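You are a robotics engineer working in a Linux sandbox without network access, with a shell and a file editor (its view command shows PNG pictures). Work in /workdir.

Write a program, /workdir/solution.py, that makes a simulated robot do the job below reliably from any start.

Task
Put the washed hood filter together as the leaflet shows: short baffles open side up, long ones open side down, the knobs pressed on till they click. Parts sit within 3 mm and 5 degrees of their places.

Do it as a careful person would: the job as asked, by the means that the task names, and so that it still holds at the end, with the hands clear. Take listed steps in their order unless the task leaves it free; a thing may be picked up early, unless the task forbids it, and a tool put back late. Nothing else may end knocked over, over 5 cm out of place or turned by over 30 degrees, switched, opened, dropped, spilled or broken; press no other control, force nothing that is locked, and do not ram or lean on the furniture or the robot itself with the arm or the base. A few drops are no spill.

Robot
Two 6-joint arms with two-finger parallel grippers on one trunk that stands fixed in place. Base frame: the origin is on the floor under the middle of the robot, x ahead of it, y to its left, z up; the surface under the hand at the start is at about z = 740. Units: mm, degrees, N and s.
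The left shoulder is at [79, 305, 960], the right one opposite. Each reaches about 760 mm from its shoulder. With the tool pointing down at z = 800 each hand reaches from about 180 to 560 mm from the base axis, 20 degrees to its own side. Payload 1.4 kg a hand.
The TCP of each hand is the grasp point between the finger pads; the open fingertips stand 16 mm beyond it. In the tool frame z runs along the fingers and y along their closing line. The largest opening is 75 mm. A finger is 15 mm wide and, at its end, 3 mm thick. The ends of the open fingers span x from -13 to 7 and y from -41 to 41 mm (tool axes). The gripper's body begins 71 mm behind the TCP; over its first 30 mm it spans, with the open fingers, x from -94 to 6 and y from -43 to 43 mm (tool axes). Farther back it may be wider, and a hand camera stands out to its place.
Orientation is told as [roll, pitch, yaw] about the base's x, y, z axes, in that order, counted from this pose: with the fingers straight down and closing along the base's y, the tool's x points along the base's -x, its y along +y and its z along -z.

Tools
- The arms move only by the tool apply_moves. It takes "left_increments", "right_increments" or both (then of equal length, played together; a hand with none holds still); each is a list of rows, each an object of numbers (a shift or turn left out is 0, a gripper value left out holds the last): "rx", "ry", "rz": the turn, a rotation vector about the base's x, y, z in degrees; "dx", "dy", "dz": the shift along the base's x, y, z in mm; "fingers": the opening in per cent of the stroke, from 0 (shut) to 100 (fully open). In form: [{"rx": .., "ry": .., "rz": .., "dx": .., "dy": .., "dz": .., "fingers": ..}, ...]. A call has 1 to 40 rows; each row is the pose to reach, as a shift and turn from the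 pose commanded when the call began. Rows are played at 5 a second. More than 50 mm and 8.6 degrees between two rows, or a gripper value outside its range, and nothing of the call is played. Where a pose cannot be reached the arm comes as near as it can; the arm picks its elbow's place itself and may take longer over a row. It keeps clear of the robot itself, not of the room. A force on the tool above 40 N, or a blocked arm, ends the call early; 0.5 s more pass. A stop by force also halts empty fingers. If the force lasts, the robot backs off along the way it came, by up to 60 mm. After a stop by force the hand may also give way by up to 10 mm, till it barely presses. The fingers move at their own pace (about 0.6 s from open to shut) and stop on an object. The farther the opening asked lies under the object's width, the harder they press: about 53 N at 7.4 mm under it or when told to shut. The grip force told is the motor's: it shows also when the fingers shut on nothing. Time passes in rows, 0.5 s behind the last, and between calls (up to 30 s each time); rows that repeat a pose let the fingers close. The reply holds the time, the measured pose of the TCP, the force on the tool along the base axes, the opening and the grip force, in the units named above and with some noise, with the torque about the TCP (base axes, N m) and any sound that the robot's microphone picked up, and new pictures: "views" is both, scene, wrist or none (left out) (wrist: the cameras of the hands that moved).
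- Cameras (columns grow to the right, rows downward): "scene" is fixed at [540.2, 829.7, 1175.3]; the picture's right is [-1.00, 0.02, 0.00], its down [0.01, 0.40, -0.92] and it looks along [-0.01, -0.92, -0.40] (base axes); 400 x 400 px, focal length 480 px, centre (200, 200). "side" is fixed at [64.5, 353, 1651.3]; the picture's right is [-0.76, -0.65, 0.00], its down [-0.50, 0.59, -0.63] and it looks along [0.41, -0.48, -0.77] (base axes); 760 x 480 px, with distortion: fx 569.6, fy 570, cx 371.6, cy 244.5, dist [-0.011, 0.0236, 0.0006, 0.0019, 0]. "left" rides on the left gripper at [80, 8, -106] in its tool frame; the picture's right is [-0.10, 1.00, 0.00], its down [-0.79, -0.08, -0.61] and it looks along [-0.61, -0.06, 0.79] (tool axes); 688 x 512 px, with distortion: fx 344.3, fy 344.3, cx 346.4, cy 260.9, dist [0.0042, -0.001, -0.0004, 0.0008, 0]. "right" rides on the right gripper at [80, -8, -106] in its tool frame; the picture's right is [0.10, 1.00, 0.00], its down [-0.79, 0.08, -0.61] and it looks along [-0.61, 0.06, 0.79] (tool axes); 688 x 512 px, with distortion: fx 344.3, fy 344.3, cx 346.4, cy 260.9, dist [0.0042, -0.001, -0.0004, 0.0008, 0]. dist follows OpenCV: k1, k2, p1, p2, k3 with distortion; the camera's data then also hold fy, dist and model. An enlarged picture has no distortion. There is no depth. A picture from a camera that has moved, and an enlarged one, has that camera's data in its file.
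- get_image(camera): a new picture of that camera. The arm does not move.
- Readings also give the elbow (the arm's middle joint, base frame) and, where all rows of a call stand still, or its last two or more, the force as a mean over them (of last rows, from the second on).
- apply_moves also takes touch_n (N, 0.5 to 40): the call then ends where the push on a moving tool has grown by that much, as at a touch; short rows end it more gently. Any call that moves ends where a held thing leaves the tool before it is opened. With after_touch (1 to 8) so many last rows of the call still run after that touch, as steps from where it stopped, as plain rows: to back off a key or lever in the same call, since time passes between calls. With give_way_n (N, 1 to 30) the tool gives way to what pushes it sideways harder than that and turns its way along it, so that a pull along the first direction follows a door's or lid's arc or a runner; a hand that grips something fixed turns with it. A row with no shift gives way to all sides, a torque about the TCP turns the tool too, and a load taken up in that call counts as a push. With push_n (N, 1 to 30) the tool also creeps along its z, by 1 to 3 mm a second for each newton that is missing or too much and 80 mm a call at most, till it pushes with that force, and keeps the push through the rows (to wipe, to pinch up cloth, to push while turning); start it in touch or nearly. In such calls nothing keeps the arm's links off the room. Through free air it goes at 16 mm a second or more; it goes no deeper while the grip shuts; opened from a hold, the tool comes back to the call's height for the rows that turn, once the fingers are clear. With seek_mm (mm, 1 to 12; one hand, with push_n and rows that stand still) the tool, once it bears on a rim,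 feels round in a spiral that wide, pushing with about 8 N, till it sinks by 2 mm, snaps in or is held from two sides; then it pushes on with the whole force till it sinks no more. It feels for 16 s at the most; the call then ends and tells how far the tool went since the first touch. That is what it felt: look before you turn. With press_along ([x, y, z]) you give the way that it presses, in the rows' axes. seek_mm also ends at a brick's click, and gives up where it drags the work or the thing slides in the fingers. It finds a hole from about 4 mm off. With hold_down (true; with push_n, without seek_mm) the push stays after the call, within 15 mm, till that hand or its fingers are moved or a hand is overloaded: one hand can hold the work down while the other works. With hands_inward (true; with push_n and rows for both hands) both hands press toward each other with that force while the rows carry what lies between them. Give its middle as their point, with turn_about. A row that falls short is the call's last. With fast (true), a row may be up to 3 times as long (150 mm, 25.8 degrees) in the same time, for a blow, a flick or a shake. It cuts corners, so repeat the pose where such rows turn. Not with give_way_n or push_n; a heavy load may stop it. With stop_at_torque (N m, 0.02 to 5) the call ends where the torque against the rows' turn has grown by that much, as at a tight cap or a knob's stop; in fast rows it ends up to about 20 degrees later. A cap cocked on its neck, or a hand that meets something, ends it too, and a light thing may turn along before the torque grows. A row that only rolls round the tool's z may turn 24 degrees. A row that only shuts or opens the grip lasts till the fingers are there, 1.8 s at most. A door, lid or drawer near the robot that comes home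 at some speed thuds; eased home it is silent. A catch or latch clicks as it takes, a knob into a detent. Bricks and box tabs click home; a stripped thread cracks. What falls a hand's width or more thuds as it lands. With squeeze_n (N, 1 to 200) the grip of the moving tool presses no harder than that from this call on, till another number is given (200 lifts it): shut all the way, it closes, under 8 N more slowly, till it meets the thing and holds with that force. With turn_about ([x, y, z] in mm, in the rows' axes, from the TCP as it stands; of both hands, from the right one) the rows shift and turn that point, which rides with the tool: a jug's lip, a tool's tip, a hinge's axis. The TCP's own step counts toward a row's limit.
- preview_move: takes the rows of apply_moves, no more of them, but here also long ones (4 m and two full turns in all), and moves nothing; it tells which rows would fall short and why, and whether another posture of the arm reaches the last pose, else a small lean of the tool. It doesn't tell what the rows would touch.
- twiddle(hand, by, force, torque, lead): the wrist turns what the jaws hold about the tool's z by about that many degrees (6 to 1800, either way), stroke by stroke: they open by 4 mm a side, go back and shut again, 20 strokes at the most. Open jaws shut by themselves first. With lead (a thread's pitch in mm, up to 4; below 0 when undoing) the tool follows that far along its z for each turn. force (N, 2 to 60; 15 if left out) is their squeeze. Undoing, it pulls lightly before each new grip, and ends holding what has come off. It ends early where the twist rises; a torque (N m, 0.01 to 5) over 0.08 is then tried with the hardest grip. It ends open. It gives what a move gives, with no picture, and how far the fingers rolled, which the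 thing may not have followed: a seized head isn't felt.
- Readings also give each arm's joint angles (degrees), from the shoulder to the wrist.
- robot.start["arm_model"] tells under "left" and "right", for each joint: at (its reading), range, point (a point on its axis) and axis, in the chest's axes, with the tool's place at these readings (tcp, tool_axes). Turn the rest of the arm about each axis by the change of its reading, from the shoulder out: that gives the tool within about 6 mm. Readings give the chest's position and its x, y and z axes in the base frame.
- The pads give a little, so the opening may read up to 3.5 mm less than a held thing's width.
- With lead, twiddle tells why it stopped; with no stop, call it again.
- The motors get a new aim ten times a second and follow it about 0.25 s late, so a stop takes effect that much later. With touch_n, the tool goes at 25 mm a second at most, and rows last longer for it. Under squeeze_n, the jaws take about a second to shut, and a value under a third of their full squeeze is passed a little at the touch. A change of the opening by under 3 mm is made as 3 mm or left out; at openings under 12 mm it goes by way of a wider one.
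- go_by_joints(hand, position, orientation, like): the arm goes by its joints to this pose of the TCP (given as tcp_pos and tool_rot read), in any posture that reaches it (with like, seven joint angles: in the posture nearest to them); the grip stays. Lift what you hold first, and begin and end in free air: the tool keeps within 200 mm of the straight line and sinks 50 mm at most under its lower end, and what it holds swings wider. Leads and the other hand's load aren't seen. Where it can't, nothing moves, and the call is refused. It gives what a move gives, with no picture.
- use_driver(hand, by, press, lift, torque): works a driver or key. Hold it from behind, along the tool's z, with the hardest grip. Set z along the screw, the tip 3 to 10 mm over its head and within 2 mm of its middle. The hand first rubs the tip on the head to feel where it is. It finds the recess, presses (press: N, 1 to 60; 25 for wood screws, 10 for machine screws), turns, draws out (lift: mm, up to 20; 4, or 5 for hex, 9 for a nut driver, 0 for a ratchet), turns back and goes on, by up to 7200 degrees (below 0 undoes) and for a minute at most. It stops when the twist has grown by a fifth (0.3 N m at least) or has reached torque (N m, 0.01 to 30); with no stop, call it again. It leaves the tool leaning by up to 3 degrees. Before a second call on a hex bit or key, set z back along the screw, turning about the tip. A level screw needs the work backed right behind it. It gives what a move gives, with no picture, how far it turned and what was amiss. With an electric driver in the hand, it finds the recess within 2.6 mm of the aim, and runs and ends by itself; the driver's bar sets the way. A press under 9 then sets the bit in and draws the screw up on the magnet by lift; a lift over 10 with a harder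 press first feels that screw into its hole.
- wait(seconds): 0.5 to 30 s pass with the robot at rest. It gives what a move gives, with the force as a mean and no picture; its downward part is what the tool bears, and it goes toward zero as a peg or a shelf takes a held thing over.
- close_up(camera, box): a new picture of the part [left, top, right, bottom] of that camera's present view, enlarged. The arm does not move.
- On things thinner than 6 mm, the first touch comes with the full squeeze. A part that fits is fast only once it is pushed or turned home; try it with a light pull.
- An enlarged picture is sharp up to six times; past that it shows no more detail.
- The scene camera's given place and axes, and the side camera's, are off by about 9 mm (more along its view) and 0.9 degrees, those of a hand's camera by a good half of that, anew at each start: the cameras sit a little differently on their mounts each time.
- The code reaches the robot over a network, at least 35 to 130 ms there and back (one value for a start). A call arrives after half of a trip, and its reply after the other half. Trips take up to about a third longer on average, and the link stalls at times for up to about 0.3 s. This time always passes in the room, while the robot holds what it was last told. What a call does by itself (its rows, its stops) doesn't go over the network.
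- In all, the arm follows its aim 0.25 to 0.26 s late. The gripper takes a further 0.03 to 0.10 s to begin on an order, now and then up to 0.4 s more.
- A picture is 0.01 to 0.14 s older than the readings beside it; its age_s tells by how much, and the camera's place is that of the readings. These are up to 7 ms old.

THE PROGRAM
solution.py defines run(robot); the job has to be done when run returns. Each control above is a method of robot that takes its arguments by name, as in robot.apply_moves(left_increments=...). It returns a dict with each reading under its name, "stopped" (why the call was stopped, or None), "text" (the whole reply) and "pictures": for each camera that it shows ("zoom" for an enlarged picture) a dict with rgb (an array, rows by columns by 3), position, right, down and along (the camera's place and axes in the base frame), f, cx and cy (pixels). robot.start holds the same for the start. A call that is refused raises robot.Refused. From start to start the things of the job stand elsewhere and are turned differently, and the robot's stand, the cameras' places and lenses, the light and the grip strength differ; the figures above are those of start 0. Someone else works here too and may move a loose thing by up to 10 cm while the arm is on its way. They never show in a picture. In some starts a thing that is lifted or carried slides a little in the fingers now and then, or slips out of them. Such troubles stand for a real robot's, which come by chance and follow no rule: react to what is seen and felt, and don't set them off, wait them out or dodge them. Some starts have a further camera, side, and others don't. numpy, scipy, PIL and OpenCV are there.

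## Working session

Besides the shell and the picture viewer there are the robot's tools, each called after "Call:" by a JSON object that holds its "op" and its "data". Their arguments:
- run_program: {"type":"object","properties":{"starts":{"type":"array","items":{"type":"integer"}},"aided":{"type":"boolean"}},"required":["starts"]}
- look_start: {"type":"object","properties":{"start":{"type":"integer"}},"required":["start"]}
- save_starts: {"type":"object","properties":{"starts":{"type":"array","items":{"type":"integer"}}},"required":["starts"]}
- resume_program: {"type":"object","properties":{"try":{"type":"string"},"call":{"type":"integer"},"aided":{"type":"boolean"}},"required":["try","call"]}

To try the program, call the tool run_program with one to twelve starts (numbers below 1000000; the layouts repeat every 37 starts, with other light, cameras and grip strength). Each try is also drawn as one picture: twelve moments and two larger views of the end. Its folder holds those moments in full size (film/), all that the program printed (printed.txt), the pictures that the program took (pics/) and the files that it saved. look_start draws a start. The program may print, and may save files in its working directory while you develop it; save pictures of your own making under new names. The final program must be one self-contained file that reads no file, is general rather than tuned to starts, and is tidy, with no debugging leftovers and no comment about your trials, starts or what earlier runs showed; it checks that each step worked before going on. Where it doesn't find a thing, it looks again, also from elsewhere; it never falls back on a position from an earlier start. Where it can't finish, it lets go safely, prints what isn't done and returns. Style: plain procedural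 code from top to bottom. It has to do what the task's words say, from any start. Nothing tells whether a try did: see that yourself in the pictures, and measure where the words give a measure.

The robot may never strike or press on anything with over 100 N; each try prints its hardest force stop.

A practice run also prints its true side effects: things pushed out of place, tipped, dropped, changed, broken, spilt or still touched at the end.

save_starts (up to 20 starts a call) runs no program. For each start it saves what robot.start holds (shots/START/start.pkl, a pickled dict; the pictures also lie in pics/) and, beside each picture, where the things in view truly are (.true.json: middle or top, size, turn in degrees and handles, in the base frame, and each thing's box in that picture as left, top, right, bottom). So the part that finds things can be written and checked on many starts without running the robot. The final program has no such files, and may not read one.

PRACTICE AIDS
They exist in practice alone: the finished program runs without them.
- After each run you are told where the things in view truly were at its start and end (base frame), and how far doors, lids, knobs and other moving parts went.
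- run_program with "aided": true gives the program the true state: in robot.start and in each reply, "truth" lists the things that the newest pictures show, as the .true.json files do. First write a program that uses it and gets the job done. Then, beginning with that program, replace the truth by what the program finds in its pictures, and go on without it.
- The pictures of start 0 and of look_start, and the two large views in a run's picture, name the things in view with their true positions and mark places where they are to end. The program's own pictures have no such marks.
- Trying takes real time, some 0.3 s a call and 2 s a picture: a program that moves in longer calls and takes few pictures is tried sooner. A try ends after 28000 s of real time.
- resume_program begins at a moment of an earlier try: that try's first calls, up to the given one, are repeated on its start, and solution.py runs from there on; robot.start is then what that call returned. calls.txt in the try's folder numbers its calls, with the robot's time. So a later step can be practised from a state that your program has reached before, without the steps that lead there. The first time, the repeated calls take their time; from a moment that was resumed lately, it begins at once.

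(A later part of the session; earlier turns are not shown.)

```bash
cd /workdir && cat src/c_motion.py
```

```text
# ---------------------------------------------------------------- moving

BODY = hand_solids(75)[2:] + [solid(apply(pose((86, 0, -114), (0, -37, 0)), box(-14, 14, -22, 22, -14, 14).points))]
BODY_POINTS = np.vstack([s.points for s in BODY])
BALLS = np.array([(0, 0, -15, 65), (-45, 0, -80, 65), (-44, 0, -160, 55), (-44, 0, -230, 50), (80, 0, -110, 40)])
STAND = (168, 835)   # the robot's own body reaches this far ahead, up to this height
PARKING = {hand: pose((300, 380 * SIDE[hand], 930)) @ leaning(10) for hand in HANDS}
TIP_POINTS = np.array([(x, y, 16) for x in (-6.5, 6.5) for y in (-20, 20)])


def row_for(start, T, opening):
    names = ("dx", "dy", "dz", "rx", "ry", "rz")
    row = dict(zip(names, map(float, np.r_[T[:3, 3] - start[:3, 3], turn_of(T @ inv(start))])))
    return row if opening is None else dict(row, fingers=opening / 0.75)


def send(job, hand, rows):
    job.reply = listen(job, job.robot.apply_moves(**{hand + "_increments": rows}))
    if job.reply["stopped"]:
        job.arms[hand].command, job.arms[hand].slack = joints(job, hand), 0
    return not job.reply["stopped"]


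def move(job, hand, poses, opening=None, force=None):
    """Goes through these true poses. False if it was stopped.

    Each joint's command leads it by its friction (slack) and by what else it was last seen to trail (trim).
    With a force, the command lies so far beyond the poses that the tool exerts that force on what it touches.
    """
    arm = job.arms[hand]
    if force is None:
        arm.trim = np.clip(arm.command - arm.slack - joints(job, hand), -1.8, 1.8)
    path = [arm.command - arm.slack - arm.trim]
    for T in poses:
        q = aim(job, hand, T)
        q = np.clip(q if force is None else q + yielding(hand, q, force), LOWEST, HIGHEST)
        way = [forward(hand, p) for p in np.linspace(path[-1], q, 5)]
        steps = np.array([between(A, B) for A, B in zip(way, way[1:])])
        count = 4 * max(norm(steps[:, :3], axis=1).max() / 32, norm(steps[:, 3:], axis=1).max() / 5.8)
        path += list(np.linspace(path[-1], q, int(count) + 2)[1:])
    for first in range(1, len(path), 40):
        start, rows = forward(hand, arm.command), []
        for before, q in zip(path[first - 1:], path[first:first + 40]):
            arm.slack = np.clip(arm.slack + 4 * (q - before), -FRICTION, FRICTION)
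            arm.command = q + arm.slack + arm.trim
            rows.append(row_for(start, forward(hand, arm.command), opening))
        if not send(job, hand, rows):
            return False
    return True


def bear_down(job, hand, newtons):
    """Presses straight down where the tool is; with no newtons, takes all pressure off."""
    move(job, hand, [tool(job, hand)], force=(0, 0, -newtons))


def straight(A, B, step=10):
    d = between(A, B)
    count = int(norm(d[:3]) / step) + 1
    return [A @ twist(d * (i + 1) / count) for i in range(count)]


def settle(job, hand, T, tolerance, tries=4):
    """Moves straight to T and corrects until the readings agree. False if it was stopped."""
    for _ in range(tries):
        off = between(T, tool(job, hand))
        size = norm(off * (1, 1, 1, 1.5, 1.5, 1.5))
        if size < tolerance:
            break
        if not move(job, hand, straight(tool(job, hand), T @ twist(off * min(0.4, 0.7 / size)))):
            return False
    return True


def set_fingers(job, hand, opening):
    send(job, hand, [{"fingers": opening / 0.75}] * 2)


def held_by(job, hand):
    return next((thing for thing in known(job) if thing.holder == hand), None)


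def drawn_back(T, distance):
    return T @ pose((0, 0, -distance))


def at_safe_height(job, hand, T):
    """T, raised until the hand and its load pass over the frame and all that stands on it."""
    thing, points = held_by(job, hand), [BODY_POINTS, TIP_POINTS]
    if thing:
        points.append(apply(thing.pose, thing.form.corners))
    safe = REST_Z + 60 + 22 * any(other.kind == "bar" and other.holder == "frame" for other in job.things)
    return raised(T, max(0, safe - apply(T, np.vstack(points))[:, 2].min()))


def travel(job, hand, T, opening=None):
    """Goes up, over everything on the table, and down to T. There, in free air, the trim begins anew."""
    arm, start = job.arms[hand], tool(job, hand)
    over = [at_safe_height(job, hand, P) for P in (start, T)]
    way = [at_safe_height(job, hand, tool(job, hand, q)) for q in np.linspace(*(aim(job, hand, P) for P in over), 5)]
    move(job, hand, straight(start, over[0], 25) + way + straight(over[1], T, 20), opening)
    arm.command, arm.trim = joints(job, hand) + arm.slack, 0


def parked(job, hand):
    return norm(between(tool(job, hand), PARKING[hand])) < 90


def park(job, hand):
    if not parked(job, hand):
        travel(job, hand, PARKING[hand])


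# ---------------------------------------------------------------- choosing poses

def cheapest(options):
    return min(options, key=lambda option: option.price)


def clearance(q):
    return np.minimum(q - LOWEST, HIGHEST - q)


def strain(job, hand, T):
    """How near a pose takes an arm to the ends of its joints; infinite beyond them and at the robot's stand."""
    beyond = np.maximum(apply(T, BALLS[:, :3])[:, ::2] - STAND, 0)
    if clearance(joints_for(hand, T)).min() < -6 or (norm(beyond, axis=1) < BALLS[:, 3]).any():
        return np.inf
    margin = clearance(aim(job, hand, T))
    return np.sum((12 / margin) ** 2) if margin.min() > 2.5 else np.inf


def within_reach(job, thing, T):
    """The pose T of a held part, tilted as little as need be for the arm to reach it, and no lower."""
    for lean in sorted(range(-14, 15), key=abs):
        P = pose(T[:3, 3], lean * job.frame.pose[:3, 1]) @ pose(-T[:3, 3]) @ T
        P = raised(P, apply(T, thing.form.corners)[:, 2].min() - apply(P, thing.form.corners)[:, 2].min())
        if clearance(aim(job, thing.holder, P @ inv(thing.pose))).min() > 0.5:
            return P
    return T


def tool_for(job, thing, T):
    return within_reach(job, thing, T) @ inv(thing.pose)


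def obstacles(job, but, T):
    """Points on the other things near T."""
    points = np.vstack([apply(where(job, thing), thing.form.points) for thing in known(job) if thing is not but])
    distance = norm(points - T[:3, 3], axis=1)
    return np.vstack([points[:1], points[::2][distance[::2] < 90], points[::5][distance[::5] < 260]])


def crowding(T, points, fingers):
    """A price for how close the gripper at T comes to the table and to these points."""
    local = apply(inv(T), points)
    room = min(apply(T, BODY_POINTS)[:, 2].min() - REST_Z - 6, -depth_in(BODY, local).max())
    return (np.inf if room < 3 else (6 / room) ** 2) + 6 * np.clip(depth_in(fingers, local).max() + 1, 0, 5)


def gap(A, B):
    """About how far apart two grippers are."""
    a, b = apply(A, BALLS[:, :3]), apply(B, BALLS[:, :3])
    return (norm(a[:, None] - b, axis=2) - BALLS[:, 3] - BALLS[:, 3:]).min()


def view_pose(job, hand, point, distance, facing=0.3):
    """A pose from which the hand's camera sees the point clear of the fingers and of the other hand.

    The hand faces straight ahead (0), away from its shoulder (1), or in between.
    """
    x, y, _ = point - shoulder(hand)
    options, other = [], tool(job, OTHER[hand])
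    for lean in range(-20, 45, 5):
        for more in (0, 40, 80, 130):
            for share in (facing, 1):
                T = spin(z=share * np.degrees(np.arctan2(y, x))) @ leaning(lean)
                T[:3, 3] = point - apply(T @ job.arms[hand].mount, (distance + more) * np.array([0, -0.29, 0.96]))
                T = at_safe_height(job, hand, T)
                price = min(strain(job, hand, T), 99 - lean) + (lean + 20) / 30 + more / 20 + 3 * share
                options.append(Record(price=price + max(0, 65 - gap(T, other)), pose=T))
    return cheapest(options).pose


PICK_GAP = {"short": 20.5, "long": 17, "bar": 22, "knob": 20}   # how much wider than a part the fingers come down
FREE_GAP = {"short": 11.5, "long": 8, "bar": 14, "knob": 14}    # and how much wider they open to let go


def tip_depth(lean):
    """How far the fingers' lowest corner lies under the TCP."""
    return 16 * np.cos(np.radians(lean)) + 6.5 * np.abs(np.sin(np.radians(lean)))


def pinch(price, width, point, roll, lean, depth):
    """A grasp, in a part's axes, whose fingertips reach this deep beyond the point."""
    return Record(price=price, width=width, pose=drawn_back(pose(point, (roll, 0, 0)) @ leaning(lean), 16 - depth))


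def grasps(kind):
    """The ways to hold a part that lies the right way up."""
    if kind == "knob":
        return [pinch(0.03 * abs(lean - 20), 22, (0, 0, 14), 0, lean, 9) for lean in (10, 20, 30, 38, 44, 49, 54)]
    if kind == "bar":
        return [pinch((roll / 50) ** 2 + abs(lean - 10) / 25 + abs(x) / 15, 5.6, (x, 0, 33.5), roll, lean, 9)
                for roll in (-60, -52, -42, -28, 0, 28, 42, 52, 60) for lean in (-20, -5, 10, 25) for x in (-20, 0, 20)]
    sides = [(1.4, -16.2), (1.4, 16.2)] if kind == "short" else [(33.7, 0)]
    return [pinch(abs(lean - 15) / 30 + abs(x + 25) / 30, width,
                  (x - 11 * np.sin(np.radians(lean)), y, 4 + tip_depth(lean)), 0, lean, 16)
            for lean in (0, 10, 20, 28, 35, 40) for x in (0, -25, -40, -50) for width, y in sides]


def righting_grasps(kind, upended):
    """The ways to hold a part that leans or lies on its side; a baffle on its back is taken by its end."""
    if kind == "knob":
        return [pinch(1 - depth / 6, 21, (0, 0, 12), 0, lean, depth) for lean in range(-165, 181, 15) for depth in (3, 6)]
    half, _, height = SHAPES[kind].high
    if kind == "bar":
        return [pinch(abs(lean) / 30, 5.5, (0, 0, 2.75), roll, lean, 2) for roll in (-90, 90) for lean in (-15, 0, 15, 30)]
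    if upended:
        return [pinch(0, 33.7, (half - 22, 0, height / 2), 180, lean, 0) for lean in (-32, -27, -22, -15)]
    return [pinch(abs(lean) / 30, width, (0, 0, height / 2), roll, lean, 0)
            for width, roll in ((height, -90), (33.7, 0), (height, 90)) for lean in (-15, 0, 15, 30)]


def likenesses(kind):
    """The turns that leave a part looking the same."""
    return [spin(z=angle) for angle in range(0, 360, 15 if kind == "knob" else 180)]


def reaches(job, hand, thing, T, options, spare):
    """For each grasp: the price of holding the part at T, and the best way round for it."""
    points, result = obstacles(job, thing, T), []
    floor = np.clip(apply(T, thing.form.corners)[:, 2].min(), REST_Z - 4, REST_Z) + 1
    swept = {width: [solid(np.vstack([a.points, b.points])) for a, b in zip(finger_solids(width), finger_solids(width + spare))]
             for width in {grasp.width for grasp in options}}
    for grasp in options:
        best, fingers = (np.inf, T), swept[grasp.width]
        tips = np.vstack([finger.points for finger in fingers])
        for turned in (T @ S for S in likenesses(thing.kind)):
            hold = turned @ grasp.pose
            price = strain(job, hand, hold) if apply(hold, tips)[:, 2].min() > floor else np.inf
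            if price < best[0]:
                price = max(price, strain(job, hand, raised(hold, 45))) + crowding(hold, points, fingers)
                price += 5 * sum(norm(between(hold, missed)) < 14 for missed in job.arms[hand].misses)
                best = min(best, (price, turned), key=lambda option: option[0])
        result.append(best)
    return result


def carry_plan(hand, start, options, picks, drops, extra=0):
    """The cheapest grasp with which a hand takes a part at start and sets it down. Extra is paid on top."""
    prices = [grasp.price + pick[0] + drop[0] for grasp, pick, drop in zip(options, picks, drops)]
    i = int(np.argmin(prices))
    return Record(price=prices[i] + extra, hand=hand, width=options[i].width, hold=options[i].pose,
                  grasp=inv(start) @ picks[i][1] @ options[i].pose, start=picks[i][1], goal=drops[i][1])


def rests(job, thing, place):
    """Free spots where one hand can leave a part for the other."""
    if thing.kind in ("short", "long"):
        spots = [job.frame.pose @ P for P in PLACES[thing.kind] if P is not place and abs(P[1, 3]) < 90]
        others = [other for other in known(job) if other.kind == thing.kind]
    else:
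        spots = [bar.home @ pose((x, 0, 0)) for bar in job.things if bar.kind == "bar"
                 for x in ((-60, 0, 60) if thing.kind == "knob" else (0,))]
        others = [other for other in known(job) if other is not job.frame]
    return [T for T in spots if not any(covers(job, other, T[:3, 3]) for other in others if other is not thing)]


def route(job, thing, start, place):
    """The first leg of the cheapest way from start to the place, priced as a whole."""
    options, narrow = grasps(thing.kind), FREE_GAP[thing.kind]
    picks = {hand: reaches(job, hand, thing, start, options, PICK_GAP[thing.kind] - 4) for hand in HANDS}
    drops = {hand: reaches(job, hand, thing, job.frame.pose @ place, options, narrow) for hand in HANDS}
    plans = [carry_plan(hand, start, options, picks[hand], drops[hand]) for hand in HANDS]
    if cheapest(plans).price > 5:
        for rest in rests(job, thing, place):
            stops = {hand: reaches(job, hand, thing, rest, options, narrow) for hand in HANDS}
            onward = min(carry_plan(hand, rest, options, stops[hand], drops[hand]).price for hand in HANDS)
            plans += [carry_plan(hand, start, options, picks[hand], stops[hand], 2 + onward) for hand in HANDS]
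    return cheapest(plans)


def righting_turns(kind, upended):
    """How a part may be turned when it is let go, each with a price: so that it falls upright, or else onto its side."""
    if kind == "knob":
        return ([(0, pose())] + [(2, spin(z=yaw) @ spin(y=25)) for yaw in (-50, 0, 50)]
                + [(7, turn) for turn in TIPPED[kind][:-1:2]])
    if not upended:
        return [(abs(roll) / 15, spin(x=roll)) for roll in range(-45, 46, 15)]
    return [(pitch / 20, spin(z=yaw) @ spin(y=pitch)) for pitch in (55, 63, 70, 76) for yaw in range(0, 360, 30)]


def free_spots(job, thing):
    """Where a part has room to be set down: at the homes of parts about as long, a bar also along the emptied tray."""
    spots = [(2 if other.kind == thing.kind else 5, other.home) for other in job.things[1:]
             if other.form.high[0] + 20 > thing.form.high[0]]
    if thing.kind == "bar":
        homes = sorted((other.home for other in job.things if other.kind == "short"), key=lambda T: T[0, 3])
        spots.append((3, homes[2] @ spin(z=90)))
    if not covers(job, job.frame, middle(where(job, thing), thing), 30):
        spots.append((5, levelled(where(job, thing), thing)))
    return [(price, T) for price, T in spots
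            if depth_in(thing.form.solids, apply(inv(T), obstacles(job, thing, T))).max() < -6]


def righting_plan(job, thing):
    """The cheapest way to take a tipped part and set it down on a free spot.

    The fingers may come somewhat askew: as they close, they roll the part into line with them.
    """
    kind, start = thing.kind, where(job, thing)
    upended, spots, plans = kind in WEB and start[2, 2] < -0.7, free_spots(job, thing), [Record(price=np.inf)]
    options, turns = righting_grasps(kind, upended), righting_turns(kind, upended)
    axis = pose((0, 0, 2.75 if kind == "bar" else 6.4))
    for hand in HANDS:
        for askew in (0,) if kind == "knob" else (0, -15, 15, -30, 30):
            picks = reaches(job, hand, thing, start @ axis @ spin(x=askew) @ inv(axis), options, FREE_GAP[kind])
            usable = sorted(range(len(options)), key=lambda i: picks[i][0])[:max(1, sum(pick[0] < 30 for pick in picks))]
            held, picks = [options[i] for i in usable], [picks[i] for i in usable]
            for (price, T), (more, turn) in product(spots, turns):
                drops = reaches(job, hand, thing, raised(T, 1) @ lying(kind, turn), held, FREE_GAP[kind] / 2)
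                across = max(0, -SIDE[hand] * T[1, 3])
                plans.append(carry_plan(hand, start, held, picks, drops, price + more + abs(askew) / 8 + across / 30))
    return cheapest(plans)


def hook_plan(job, thing, start, wall, opening):
    """The cheapest way to reach with the tips of the open fingers behind a wall that lies across start."""
    points, hooks = obstacles(job, thing, start), []
    for hand in HANDS:
        for lean in (20, 30, 36, 42, 46, 49, 52):
            beyond, height = 6 + 8 * np.tan(np.radians(min(lean, 46))), 5 + max(0, lean - 46) / 3
            T = start @ pose((wall + beyond, 0, height)) @ leaning(lean) @ pose((-6.5, 0, -16))
            price = min(strain(job, hand, T), 99 - lean - SIDE[hand] * T[1, 3] / 100) + lean / 40
            hooks.append(Record(price=price + crowding(T, points, finger_solids(opening)),
                                hand=hand, grasp=inv(where(job, thing)) @ T, opening=opening, goal=None))
    return cheapest(hooks)


def drag_plan(job, thing, place):
    """The cheapest way to draw a far baffle nearer and bring it to the place from there."""
    level = thing.pose if thing.pose[2, 2] > 0.97 else levelled(thing.pose, thing)
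    start = max((level @ spin(z=90) @ S for S in likenesses(thing.kind)), key=lambda T: T[0, 0])
    hollow = thing.pose[2, 2] * (1 if thing.kind == "short" else -1) > 0.97
    plan = hook_plan(job, thing, start, -15.5 if hollow else 17, 72)
    pulls = [-distance * np.r_[start[:2, 0], 0] for distance in (40, 70, 100, 130, 170)]
    prices = [route(job, thing, pose(pull) @ level, place).price + norm(pull) / 60 for pull in pulls]
    plan.price, plan.pull = min(plan.price, 50) + min(prices) + 2, pulls[int(np.argmin(prices))]
    return plan


def next_step(job, thing, place):
    """The cheapest way to get a part on toward its place: carried, set upright first, or drawn nearer first."""
    start = where(job, thing)
    upright = start[2, 2] > 0.7
    plan = route(job, thing, start, place) if upright else Record(price=np.inf)
    if plan.price > 6 and start[2, 2] < 0.97:
        plan = cheapest([plan, righting_plan(job, thing)])
    if plan.price > (8 if upright else 25) and thing.kind in WEB and not covers(job, job.frame, start[:3, 3]):
        plan = cheapest([plan, drag_plan(job, thing, place)])
    return plan


def frame_drag_plan(job):
    """How to draw the frame a little nearer, by its teeth, where the arms do not reach every stud."""
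    def hardest(T):
        return max(min(strain(job, hand, T @ place @ S @ grasp.pose) for hand in HANDS
                       for S in likenesses("knob") for grasp in grasps("knob")[:-1]) for place in PLACES["knob"])

    start = max((job.frame.pose @ S for S in likenesses("frame")), key=lambda T: T[0, 0])
    plan = hook_plan(job, job.frame, start, -66.1, PITCH - 3)
    drawn = norm((job.frame.pose - job.frame.home)[:2, 3])
    distance = min((d for d in (0, 10, 20, 30, 38) if d == 0 or d + drawn < 39),
                   key=lambda d: min(hardest(start @ pose((5 - d, 0, 0))), 200 - 3 * d)
                   + (d > 0) * (1 + d / 5 + 12 * (d + drawn > 31)))
    plan.pull = -distance * np.r_[start[:2, 0], 0]
    return plan
```

```bash
cd /workdir && cat src/d_job.py
```

```text
# ---------------------------------------------------------------- looking round

def look_at(job, hand, point, distance=300, facing=0.3):
    park(job, OTHER[hand])
    travel(job, hand, view_pose(job, hand, np.array([*point[:2], REST_Z + 10]), distance, facing), 75)
    shot = photo(job, hand)
    shot.has_frame = not job.frame.lost and track(job, shot, job.frame)
    return shot


def look_twice(job, shot, thing):
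    """Where the picture may show a lost part, looks at that spot from another side, too."""
    options = candidates(job, shot, thing)
    if options:
        x, y, _ = middle(options[0].pose, thing)
        second = look_at(job, shot.hand, (x, y + (60 if y > shot.eye[1, 3] else -60)), 260, 0)
        find_again(job, thing, [(shot, options), (second, candidates(job, second, thing))])


def search(job, thing, near, hands=HANDS):
    """Looks for a thing that is not where it was expected, from near to far."""
    hands = [hand for hand in hands if not held_by(job, hand)]
    points = sorted(((x, y) for x in (330, 450, 570, 680) for y in range(-510, 600, 170)), key=lambda p: norm(p - near[:2]))
    views = [(hand, near) for hand in sorted(hands, key=lambda hand: -SIDE[hand] * near[1]) if SIDE[hand] * near[1] > -150]
    views += [(hand, point) for point in points for hand in hands if SIDE[hand] * point[1] >= 0]
    for hand, point in views:
        shot = look_at(job, hand, point)
        if thing is job.frame:
            find_frame(job, shot)
        elif thing.pose is None:
            enter_parts(job, shot)
        else:
            look_twice(job, shot, thing)
        if not thing.lost:
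            return True
    return False


def survey(job):
    """Finds the frame, learns both arms' errors from it, and finds the parts. Gives what it misses."""
    frame = job.frame
    for hand in HANDS:
        if frame.lost or not look_at(job, hand, frame.pose[:3, 3], 330).has_frame:
            frame.lost = True
            if not search(job, frame, np.array([550, 0]) if frame.pose is None else frame.pose[:3, 3], [hand]):
                return [frame]
        x, y = frame.pose[:2, 3]
        look_at(job, hand, (x, y), 230, 1)
        enter_parts(job, look_at(job, hand, (x - 210, y), 320))
        for ahead in (390, 500, 610):
            beside = [t.pose[1, 3] for t in known(job) if t.kind in ("short", "long") and (t.pose[1, 3] - y) * SIDE[hand] > 0]
            enter_parts(job, look_at(job, hand, (ahead, np.mean(beside or [y + 350 * SIDE[hand]])), 320))
    for _ in job.things:
        for thing in [thing for thing in job.things if thing.lost][:1]:
            others = [other.pose[:3, 3] for other in known(job) if other.kind == thing.kind]
            if not search(job, thing, np.mean(others or [frame.pose[:3, 3]], axis=0)):
                return [thing]
    for thing in job.things:
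        thing.home = thing.pose
    return [thing for thing in job.things if thing.lost]


def sight(job, hand, thing):
    """Finds a lying thing again from close by, or else gives it up as lost.

    Where that has failed twice though the search showed the thing, the search is believed.
    """
    shot = photo(job, hand)
    if thing is not job.frame:
        track(job, shot, job.frame)
    if not track(job, shot, thing) and thing.unseen < 2:
        thing.unseen += 1
        lose(job, thing)
    return not thing.lost


def sits(job, thing, place):
    """Whether a part is seen to be in its place."""
    T = inv(job.frame.pose @ place) @ where(job, thing)
    return (np.abs(T[:3, 3]) < (3.2, 3.2, 3.8)).all() and (np.abs(T[1:3, 0]) < 0.04).all() and T[2, 2] > 0.985


# ---------------------------------------------------------------- handling parts

def approach(job, thing, plan, opening):
    """Brings the open fingers to the planned pose at a thing, looking twice on the way."""
    hand = plan.hand
    park(job, OTHER[hand])
    travel(job, hand, raised(drawn_back(where(job, thing) @ plan.grasp, 20), 30), opening)
    for distance in (20, 0):
        doubt(job, thing, (2, 2, 0.3, 0.3, 0.3, 0.5))
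        if not sight(job, hand, thing):
            return False
        settle(job, hand, drawn_back(where(job, thing) @ plan.grasp, distance), 1.5, 3)
    thing.unseen = 0
    return True


def holds(job, plan):
    """Whether the fingers have the part between them, and nothing besides."""
    width = job.reply[plan.hand + "_width"]
    return max(0.3, plan.width - 5) < width < 1.04 * plan.width + 0.4


def let_go(job, thing, plan):
    """Opens the fingers a little and draws them back, to where the camera sees the part."""
    hand = plan.hand
    set_fingers(job, hand, plan.width + FREE_GAP[thing.kind])
    out = drawn_back(tool(job, hand), 22 if tool(job, hand)[2, 2] < -0.35 else 90)
    back = -35 * np.r_[(out @ job.arms[hand].mount)[:2, 2], 0] * (thing.kind != "bar")
    move(job, hand, straight(tool(job, hand), out) + [raised(out, 18), at_safe_height(job, hand, pose(back) @ raised(out, 18))])


def pick(job, thing, plan):
    if not approach(job, thing, plan, plan.width + PICK_GAP[thing.kind]):
        return False
    set_fingers(job, plan.hand, 0)
    if not holds(job, plan):
        job.arms[plan.hand].misses.append(where(job, thing) @ plan.grasp)
        let_go(job, thing, plan)
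        refute(job, thing)
        return False
    job.arms[plan.hand].plan = plan
    missed = between(plan.grasp, inv(where(job, thing)) @ tool(job, plan.hand)) * (1, 0, 1, 0, 1, 0)
    suppose(job, thing, inv(plan.hold @ twist(missed)), (3, 1, 2.5, 1.5, 3, 1.2), plan.hand)
    return True


def line_up(job, thing, plan, goal, height, eyes):
    """Brings the held part this high over its goal, which is given in the frame's axes.

    False if the frame is not seen.
    """
    blind = 0
    for _ in range(6):
        shots = [photo(job, eye) for eye in eyes]
        if not any([track(job, shot, job.frame) for shot in shots]):
            blind += 1
            if blind == 3:
                return False
            doubt(job, job.frame, (4, 4, 0, 0, 0, 1.5))
        elif not any([track(job, shot, thing) for shot in shots]):
            doubt(job, thing, SLID)
        else:
            target = within_reach(job, thing, raised(job.frame.pose @ goal, height))
            off = between(target, where(job, thing))
            if norm(off[:2]) < 1.2 and -1.5 < off[2] < 5 and abs(off[5]) * thing.form.high[0] < 70 and norm(off[3:5]) < 2.5:
                break
            settle(job, plan.hand, raised(target, np.clip(off[2] - 1, 0, 2.5)) @ inv(thing.pose), 1.1, 2)
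            doubt(job, thing, (0.3, 0, 0.3, 0, 0.3, 0))
        if not holds(job, plan):
            break
    return True


def height_over(job, hand, T):
    return tool(job, hand)[2, 3] - T[2, 3]


def outward(hand, T):
    way = np.r_[T[:2, 3] - shoulder(hand)[:2], 0]
    return way / norm(way)


def sweep(job, hand, T, ends, aside=0):
    """Slides the held part to and fro under a light push, till the tool sinks to T.

    The ends count from T, away from the shoulder. Friction holds the soft arm back, so the command
    leads on till the readings show the way covered.
    """
    way, out, gone = outward(hand, T), -3.5, 0
    for end in ends:
        sign = np.sign(end)
        while height_over(job, hand, T) > 4.5 and sign * (end - gone) > 0 and abs(out - gone) < 17 and abs(out) < 24:
            beside = pose(out * way + sign * aside * np.cross((0, 0, 1), way)) @ raised(T, height_over(job, hand, T))
            move(job, hand, straight(tool(job, hand), beside, 2.5), force=(0, 0, -4))
            out, gone = out + 4.3 * sign, (tool(job, hand) - T)[:3, 3] @ way
        out = gone - 7 * sign


def lower(job, hand, T, ends=()):
    """Lowers the tool to T, sliding between the ends where something bars the way. False if it stays too high."""
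    move(job, hand, straight(tool(job, hand), T, 5))
    if height_over(job, hand, T) < 2:
        return True
    if height_over(job, hand, T) < 9:
        bear_down(job, hand, 3)
    sweep(job, hand, T, ends)
    down = height_over(job, hand, T) < 4.5
    bear_down(job, hand, 0)
    return down


def press_on(job, hand, T, aside):
    """Slides the held knob out over its stud and back till it sinks, then presses ever harder till it clicks."""
    settle(job, hand, pose(-3.5 * outward(hand, T)) @ raised(T, 11), 1, 3)
    job.heard = ""
    sweep(job, hand, T, (4.5, -6.5), aside)
    for newtons in range(8, 30, 4):
        off = (tool(job, hand) - T)[:3, 3]
        if "snap" in job.heard or norm(off[:2]) > 12 or not -12 < off[2] < 4.5:
            break
        bear_down(job, hand, newtons)
    bear_down(job, hand, 0)
    return "snap" in job.heard


def put_in(job, thing, plan):
    """Sets the held part into the frame, trying again where it rides up on something. False if it won't go in."""
    hand, kind, goal = plan.hand, thing.kind, plan.goal
    height = (26 if kind in ("short", "long") else 42) - goal[2, 3]
    eyes = [hand, OTHER[hand]] if kind == "bar" else [hand]
    nearer = 1.2 * (kind in ("long", "bar"))
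    inward = -1.4 * np.sign(goal[1, 3]) if kind == "short" and abs(goal[1, 3]) > 90 else 0
    for aside in (0, 1, -2, 0, -1, 2):
        aimed = pose((-nearer, inward + aside * (kind != "knob"), 0)) @ goal
        hover = tool_for(job, thing, raised(job.frame.pose @ aimed, height + 10))
        if norm((hover - tool(job, hand))[:2, 3]) > 20:
            travel(job, hand, hover)
        else:
            move(job, hand, straight(tool(job, hand), hover))
        if kind == "bar" and holds(job, plan) and parked(job, OTHER[hand]):
            end = max(apply(job.frame.pose @ goal, [(-160, 0, 15), (160, 0, 15)]), key=lambda p: -p[1] * SIDE[hand])
            travel(job, OTHER[hand], view_pose(job, OTHER[hand], end, 250, 1), 75)
        if holds(job, plan) and not line_up(job, thing, plan, aimed, height, eyes):
            job.frame.lost = True
            if search(job, job.frame, job.frame.pose[:3, 3]):
                park(job, OTHER[hand])
                continue
            job.frame.lost = False
        if not holds(job, plan):
            return False
        seat = tool_for(job, thing, job.frame.pose @ aimed)
        if press_on(job, hand, seat, 1.8 * aside) if kind == "knob" else lower(job, hand, seat, (-4, 4)):
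            thing.fast = kind == "knob"
            leave_in_frame(job, thing, plan, goal, eyes[-1])
            return True
        doubt(job, thing, (1, 0.3, 1, 1, 2, 0.5))
        doubt(job, job.frame, (1, 1, 0, 0, 0, 0.3))
    return False


def leave_in_frame(job, thing, plan, T, eye):
    suppose(job, thing, T, (1.5, 1.5, 1.5, 2, 1.2, 0.7), "frame")
    doubt(job, job.frame, (1, 1, 0, 0, 0, 0.3))
    let_go(job, thing, plan)
    if not thing.fast:
        sight(job, eye, thing)
    park(job, OTHER[plan.hand])


def put_by(job, thing, plan, goal):
    """Sets the held part down beside the frame."""
    hand = plan.hand
    park(job, OTHER[hand])
    travel(job, hand, tool_for(job, thing, raised(goal, 15)))
    if holds(job, plan):
        shot = photo(job, hand)
        track(job, shot, job.frame)
        track(job, shot, thing)
        lower(job, hand, tool_for(job, thing, goal))
        suppose(job, thing, goal, (3, 3, 1, 1, 1, 2))
        let_go(job, thing, plan)
        if goal[2, 2] > 0.99:
            sight(job, hand, thing)
        else:
            lose(job, thing)


def carry(job, thing, plan):
    """Picks a part up and sets it down as planned. One that won't go in is put back, to be taken anew."""
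    goal, plan.goal = plan.goal, inv(job.frame.pose) @ plan.goal
    if not pick(job, thing, plan):
        return
    if not covers(job, job.frame, goal[:3, 3]):
        put_by(job, thing, plan, goal)
    elif not put_in(job, thing, plan) and holds(job, plan):
        if covers(job, job.frame, plan.start[:3, 3]):
            leave_in_frame(job, thing, plan, inv(job.frame.pose) @ where(job, thing), plan.hand)
        else:
            put_by(job, thing, plan, plan.start)
    if thing.holder in HANDS:
        lose(job, thing)


def drag(job, thing, plan):
    """Draws a thing nearer with the tips of the open fingers, pulling harder as long as it does not follow."""
    hand, distance, step = plan.hand, norm(plan.pull), 12 if thing is job.frame else 45
    if not approach(job, thing, plan, plan.opening):
        return
    start, way, gone, newtons = where(job, thing) @ plan.grasp, plan.pull / distance, 0, 0
    while gone < distance + 3 + newtons / 3 and newtons < 30:
        goal = pose(way * min(gone + step, distance + 12 + newtons / 3)) @ start
        if not move(job, hand, straight(tool(job, hand), goal), force=newtons * way if newtons else None):
            break
        before, gone = gone, max(gone, (tool(job, hand) - start)[:3, 3] @ way)
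        newtons += 4 * (gone - before < 4)
    bear_down(job, hand, 0)
    move(job, hand, straight(tool(job, hand), raised(pose(-4 * way) @ tool(job, hand), 50)))
    thing.pose = pose(way * max(gone - 6 - newtons / 3, 0)) @ thing.pose
    lose(job, thing)


# ---------------------------------------------------------------- the job

def fill(job, kind, place):
    """Brings a part of this kind to the place. True once it is seen to sit there."""
    loose = [thing for thing in job.things if thing.kind == kind and thing.place is None]
    thing = min(loose, key=lambda t: where(job, t)[0, 3] - 1000 * covers(job, job.frame, where(job, t)[:3, 3]))
    for _ in range(14):
        if thing.lost and not search(job, thing, thing.pose[:3, 3]):
            return False
        if thing.fast if kind == "knob" else sits(job, thing, place):
            suppose(job, thing, inv(job.frame.pose) @ where(job, thing), (1, 1, 1, 1, 1, 0.5), "frame")
            thing.place = place
            return True
        plan = next_step(job, thing, place)
        if plan.price == np.inf:
            refute(job, thing)
        elif plan.goal is None:
            drag(job, thing, plan)
        else:
            carry(job, thing, plan)
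    return False


def review(job, kind):
    """Looks whether all parts of this kind still sit in their places; those that do not are given up as lost."""
    doubtful = [thing for thing in job.things if thing.kind == kind and not thing.fast]
    for hand in sorted(HANDS, key=lambda hand: norm(tool(job, hand)[:2, 3] - job.frame.pose[:2, 3])):
        if doubtful:
            shot = look_at(job, hand, job.frame.pose[:3, 3], 270)
            doubtful = [thing for thing in doubtful if not (track(job, shot, thing) and sits(job, thing, thing.place))]
    for thing in doubtful:
        lose(job, thing)
    return not doubtful


def assemble(job):
    """Does the leaflet's steps in their order. Gives the reason why it had to stop, or None."""
    for thing in survey(job):
        return f"a {NAMES[thing.kind]} was not found"
    for _ in range(4):
        plan = frame_drag_plan(job)
        if not plan.pull.any():
            break
        drag(job, job.frame, plan)
        if not search(job, job.frame, job.frame.pose[:3, 3]):
            return "the frame was not found again"
    for kind, places in PLACES.items():
        parts = [thing for thing in job.things if thing.kind == kind]
        supply = np.mean([thing.home[:3, 3] for thing in parts], axis=0)
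        for last_round in (False, False, True):
            for place in sorted(places, key=lambda P: -norm((job.frame.pose @ P)[:3, 3] - supply)):
                if not any(thing.place is place for thing in parts) and not fill(job, kind, place):
                    return f"a {NAMES[kind]} could not be brought to its place"
            if last_round or review(job, kind):
                break
    return None


def run(robot):
    job = begin(robot)
    try:
        trouble = assemble(job)
    except (robot.Refused, np.linalg.LinAlgError) as error:
        trouble = f"a step failed ({error})"
        for hand, arm in job.arms.items():
            arm.command, arm.slack = joints(job, hand), 0
    for hand, arm in job.arms.items():
        if held_by(job, hand):
            put_by(job, held_by(job, hand), arm.plan, arm.plan.start)
        park(job, hand)
    missing = [NAMES[thing.kind] for thing in job.things[1:] if thing.place is None]
    print(f"Stopped because {trouble}. Not in place: {', '.join(missing)}." if trouble else "The filter is assembled.")
```

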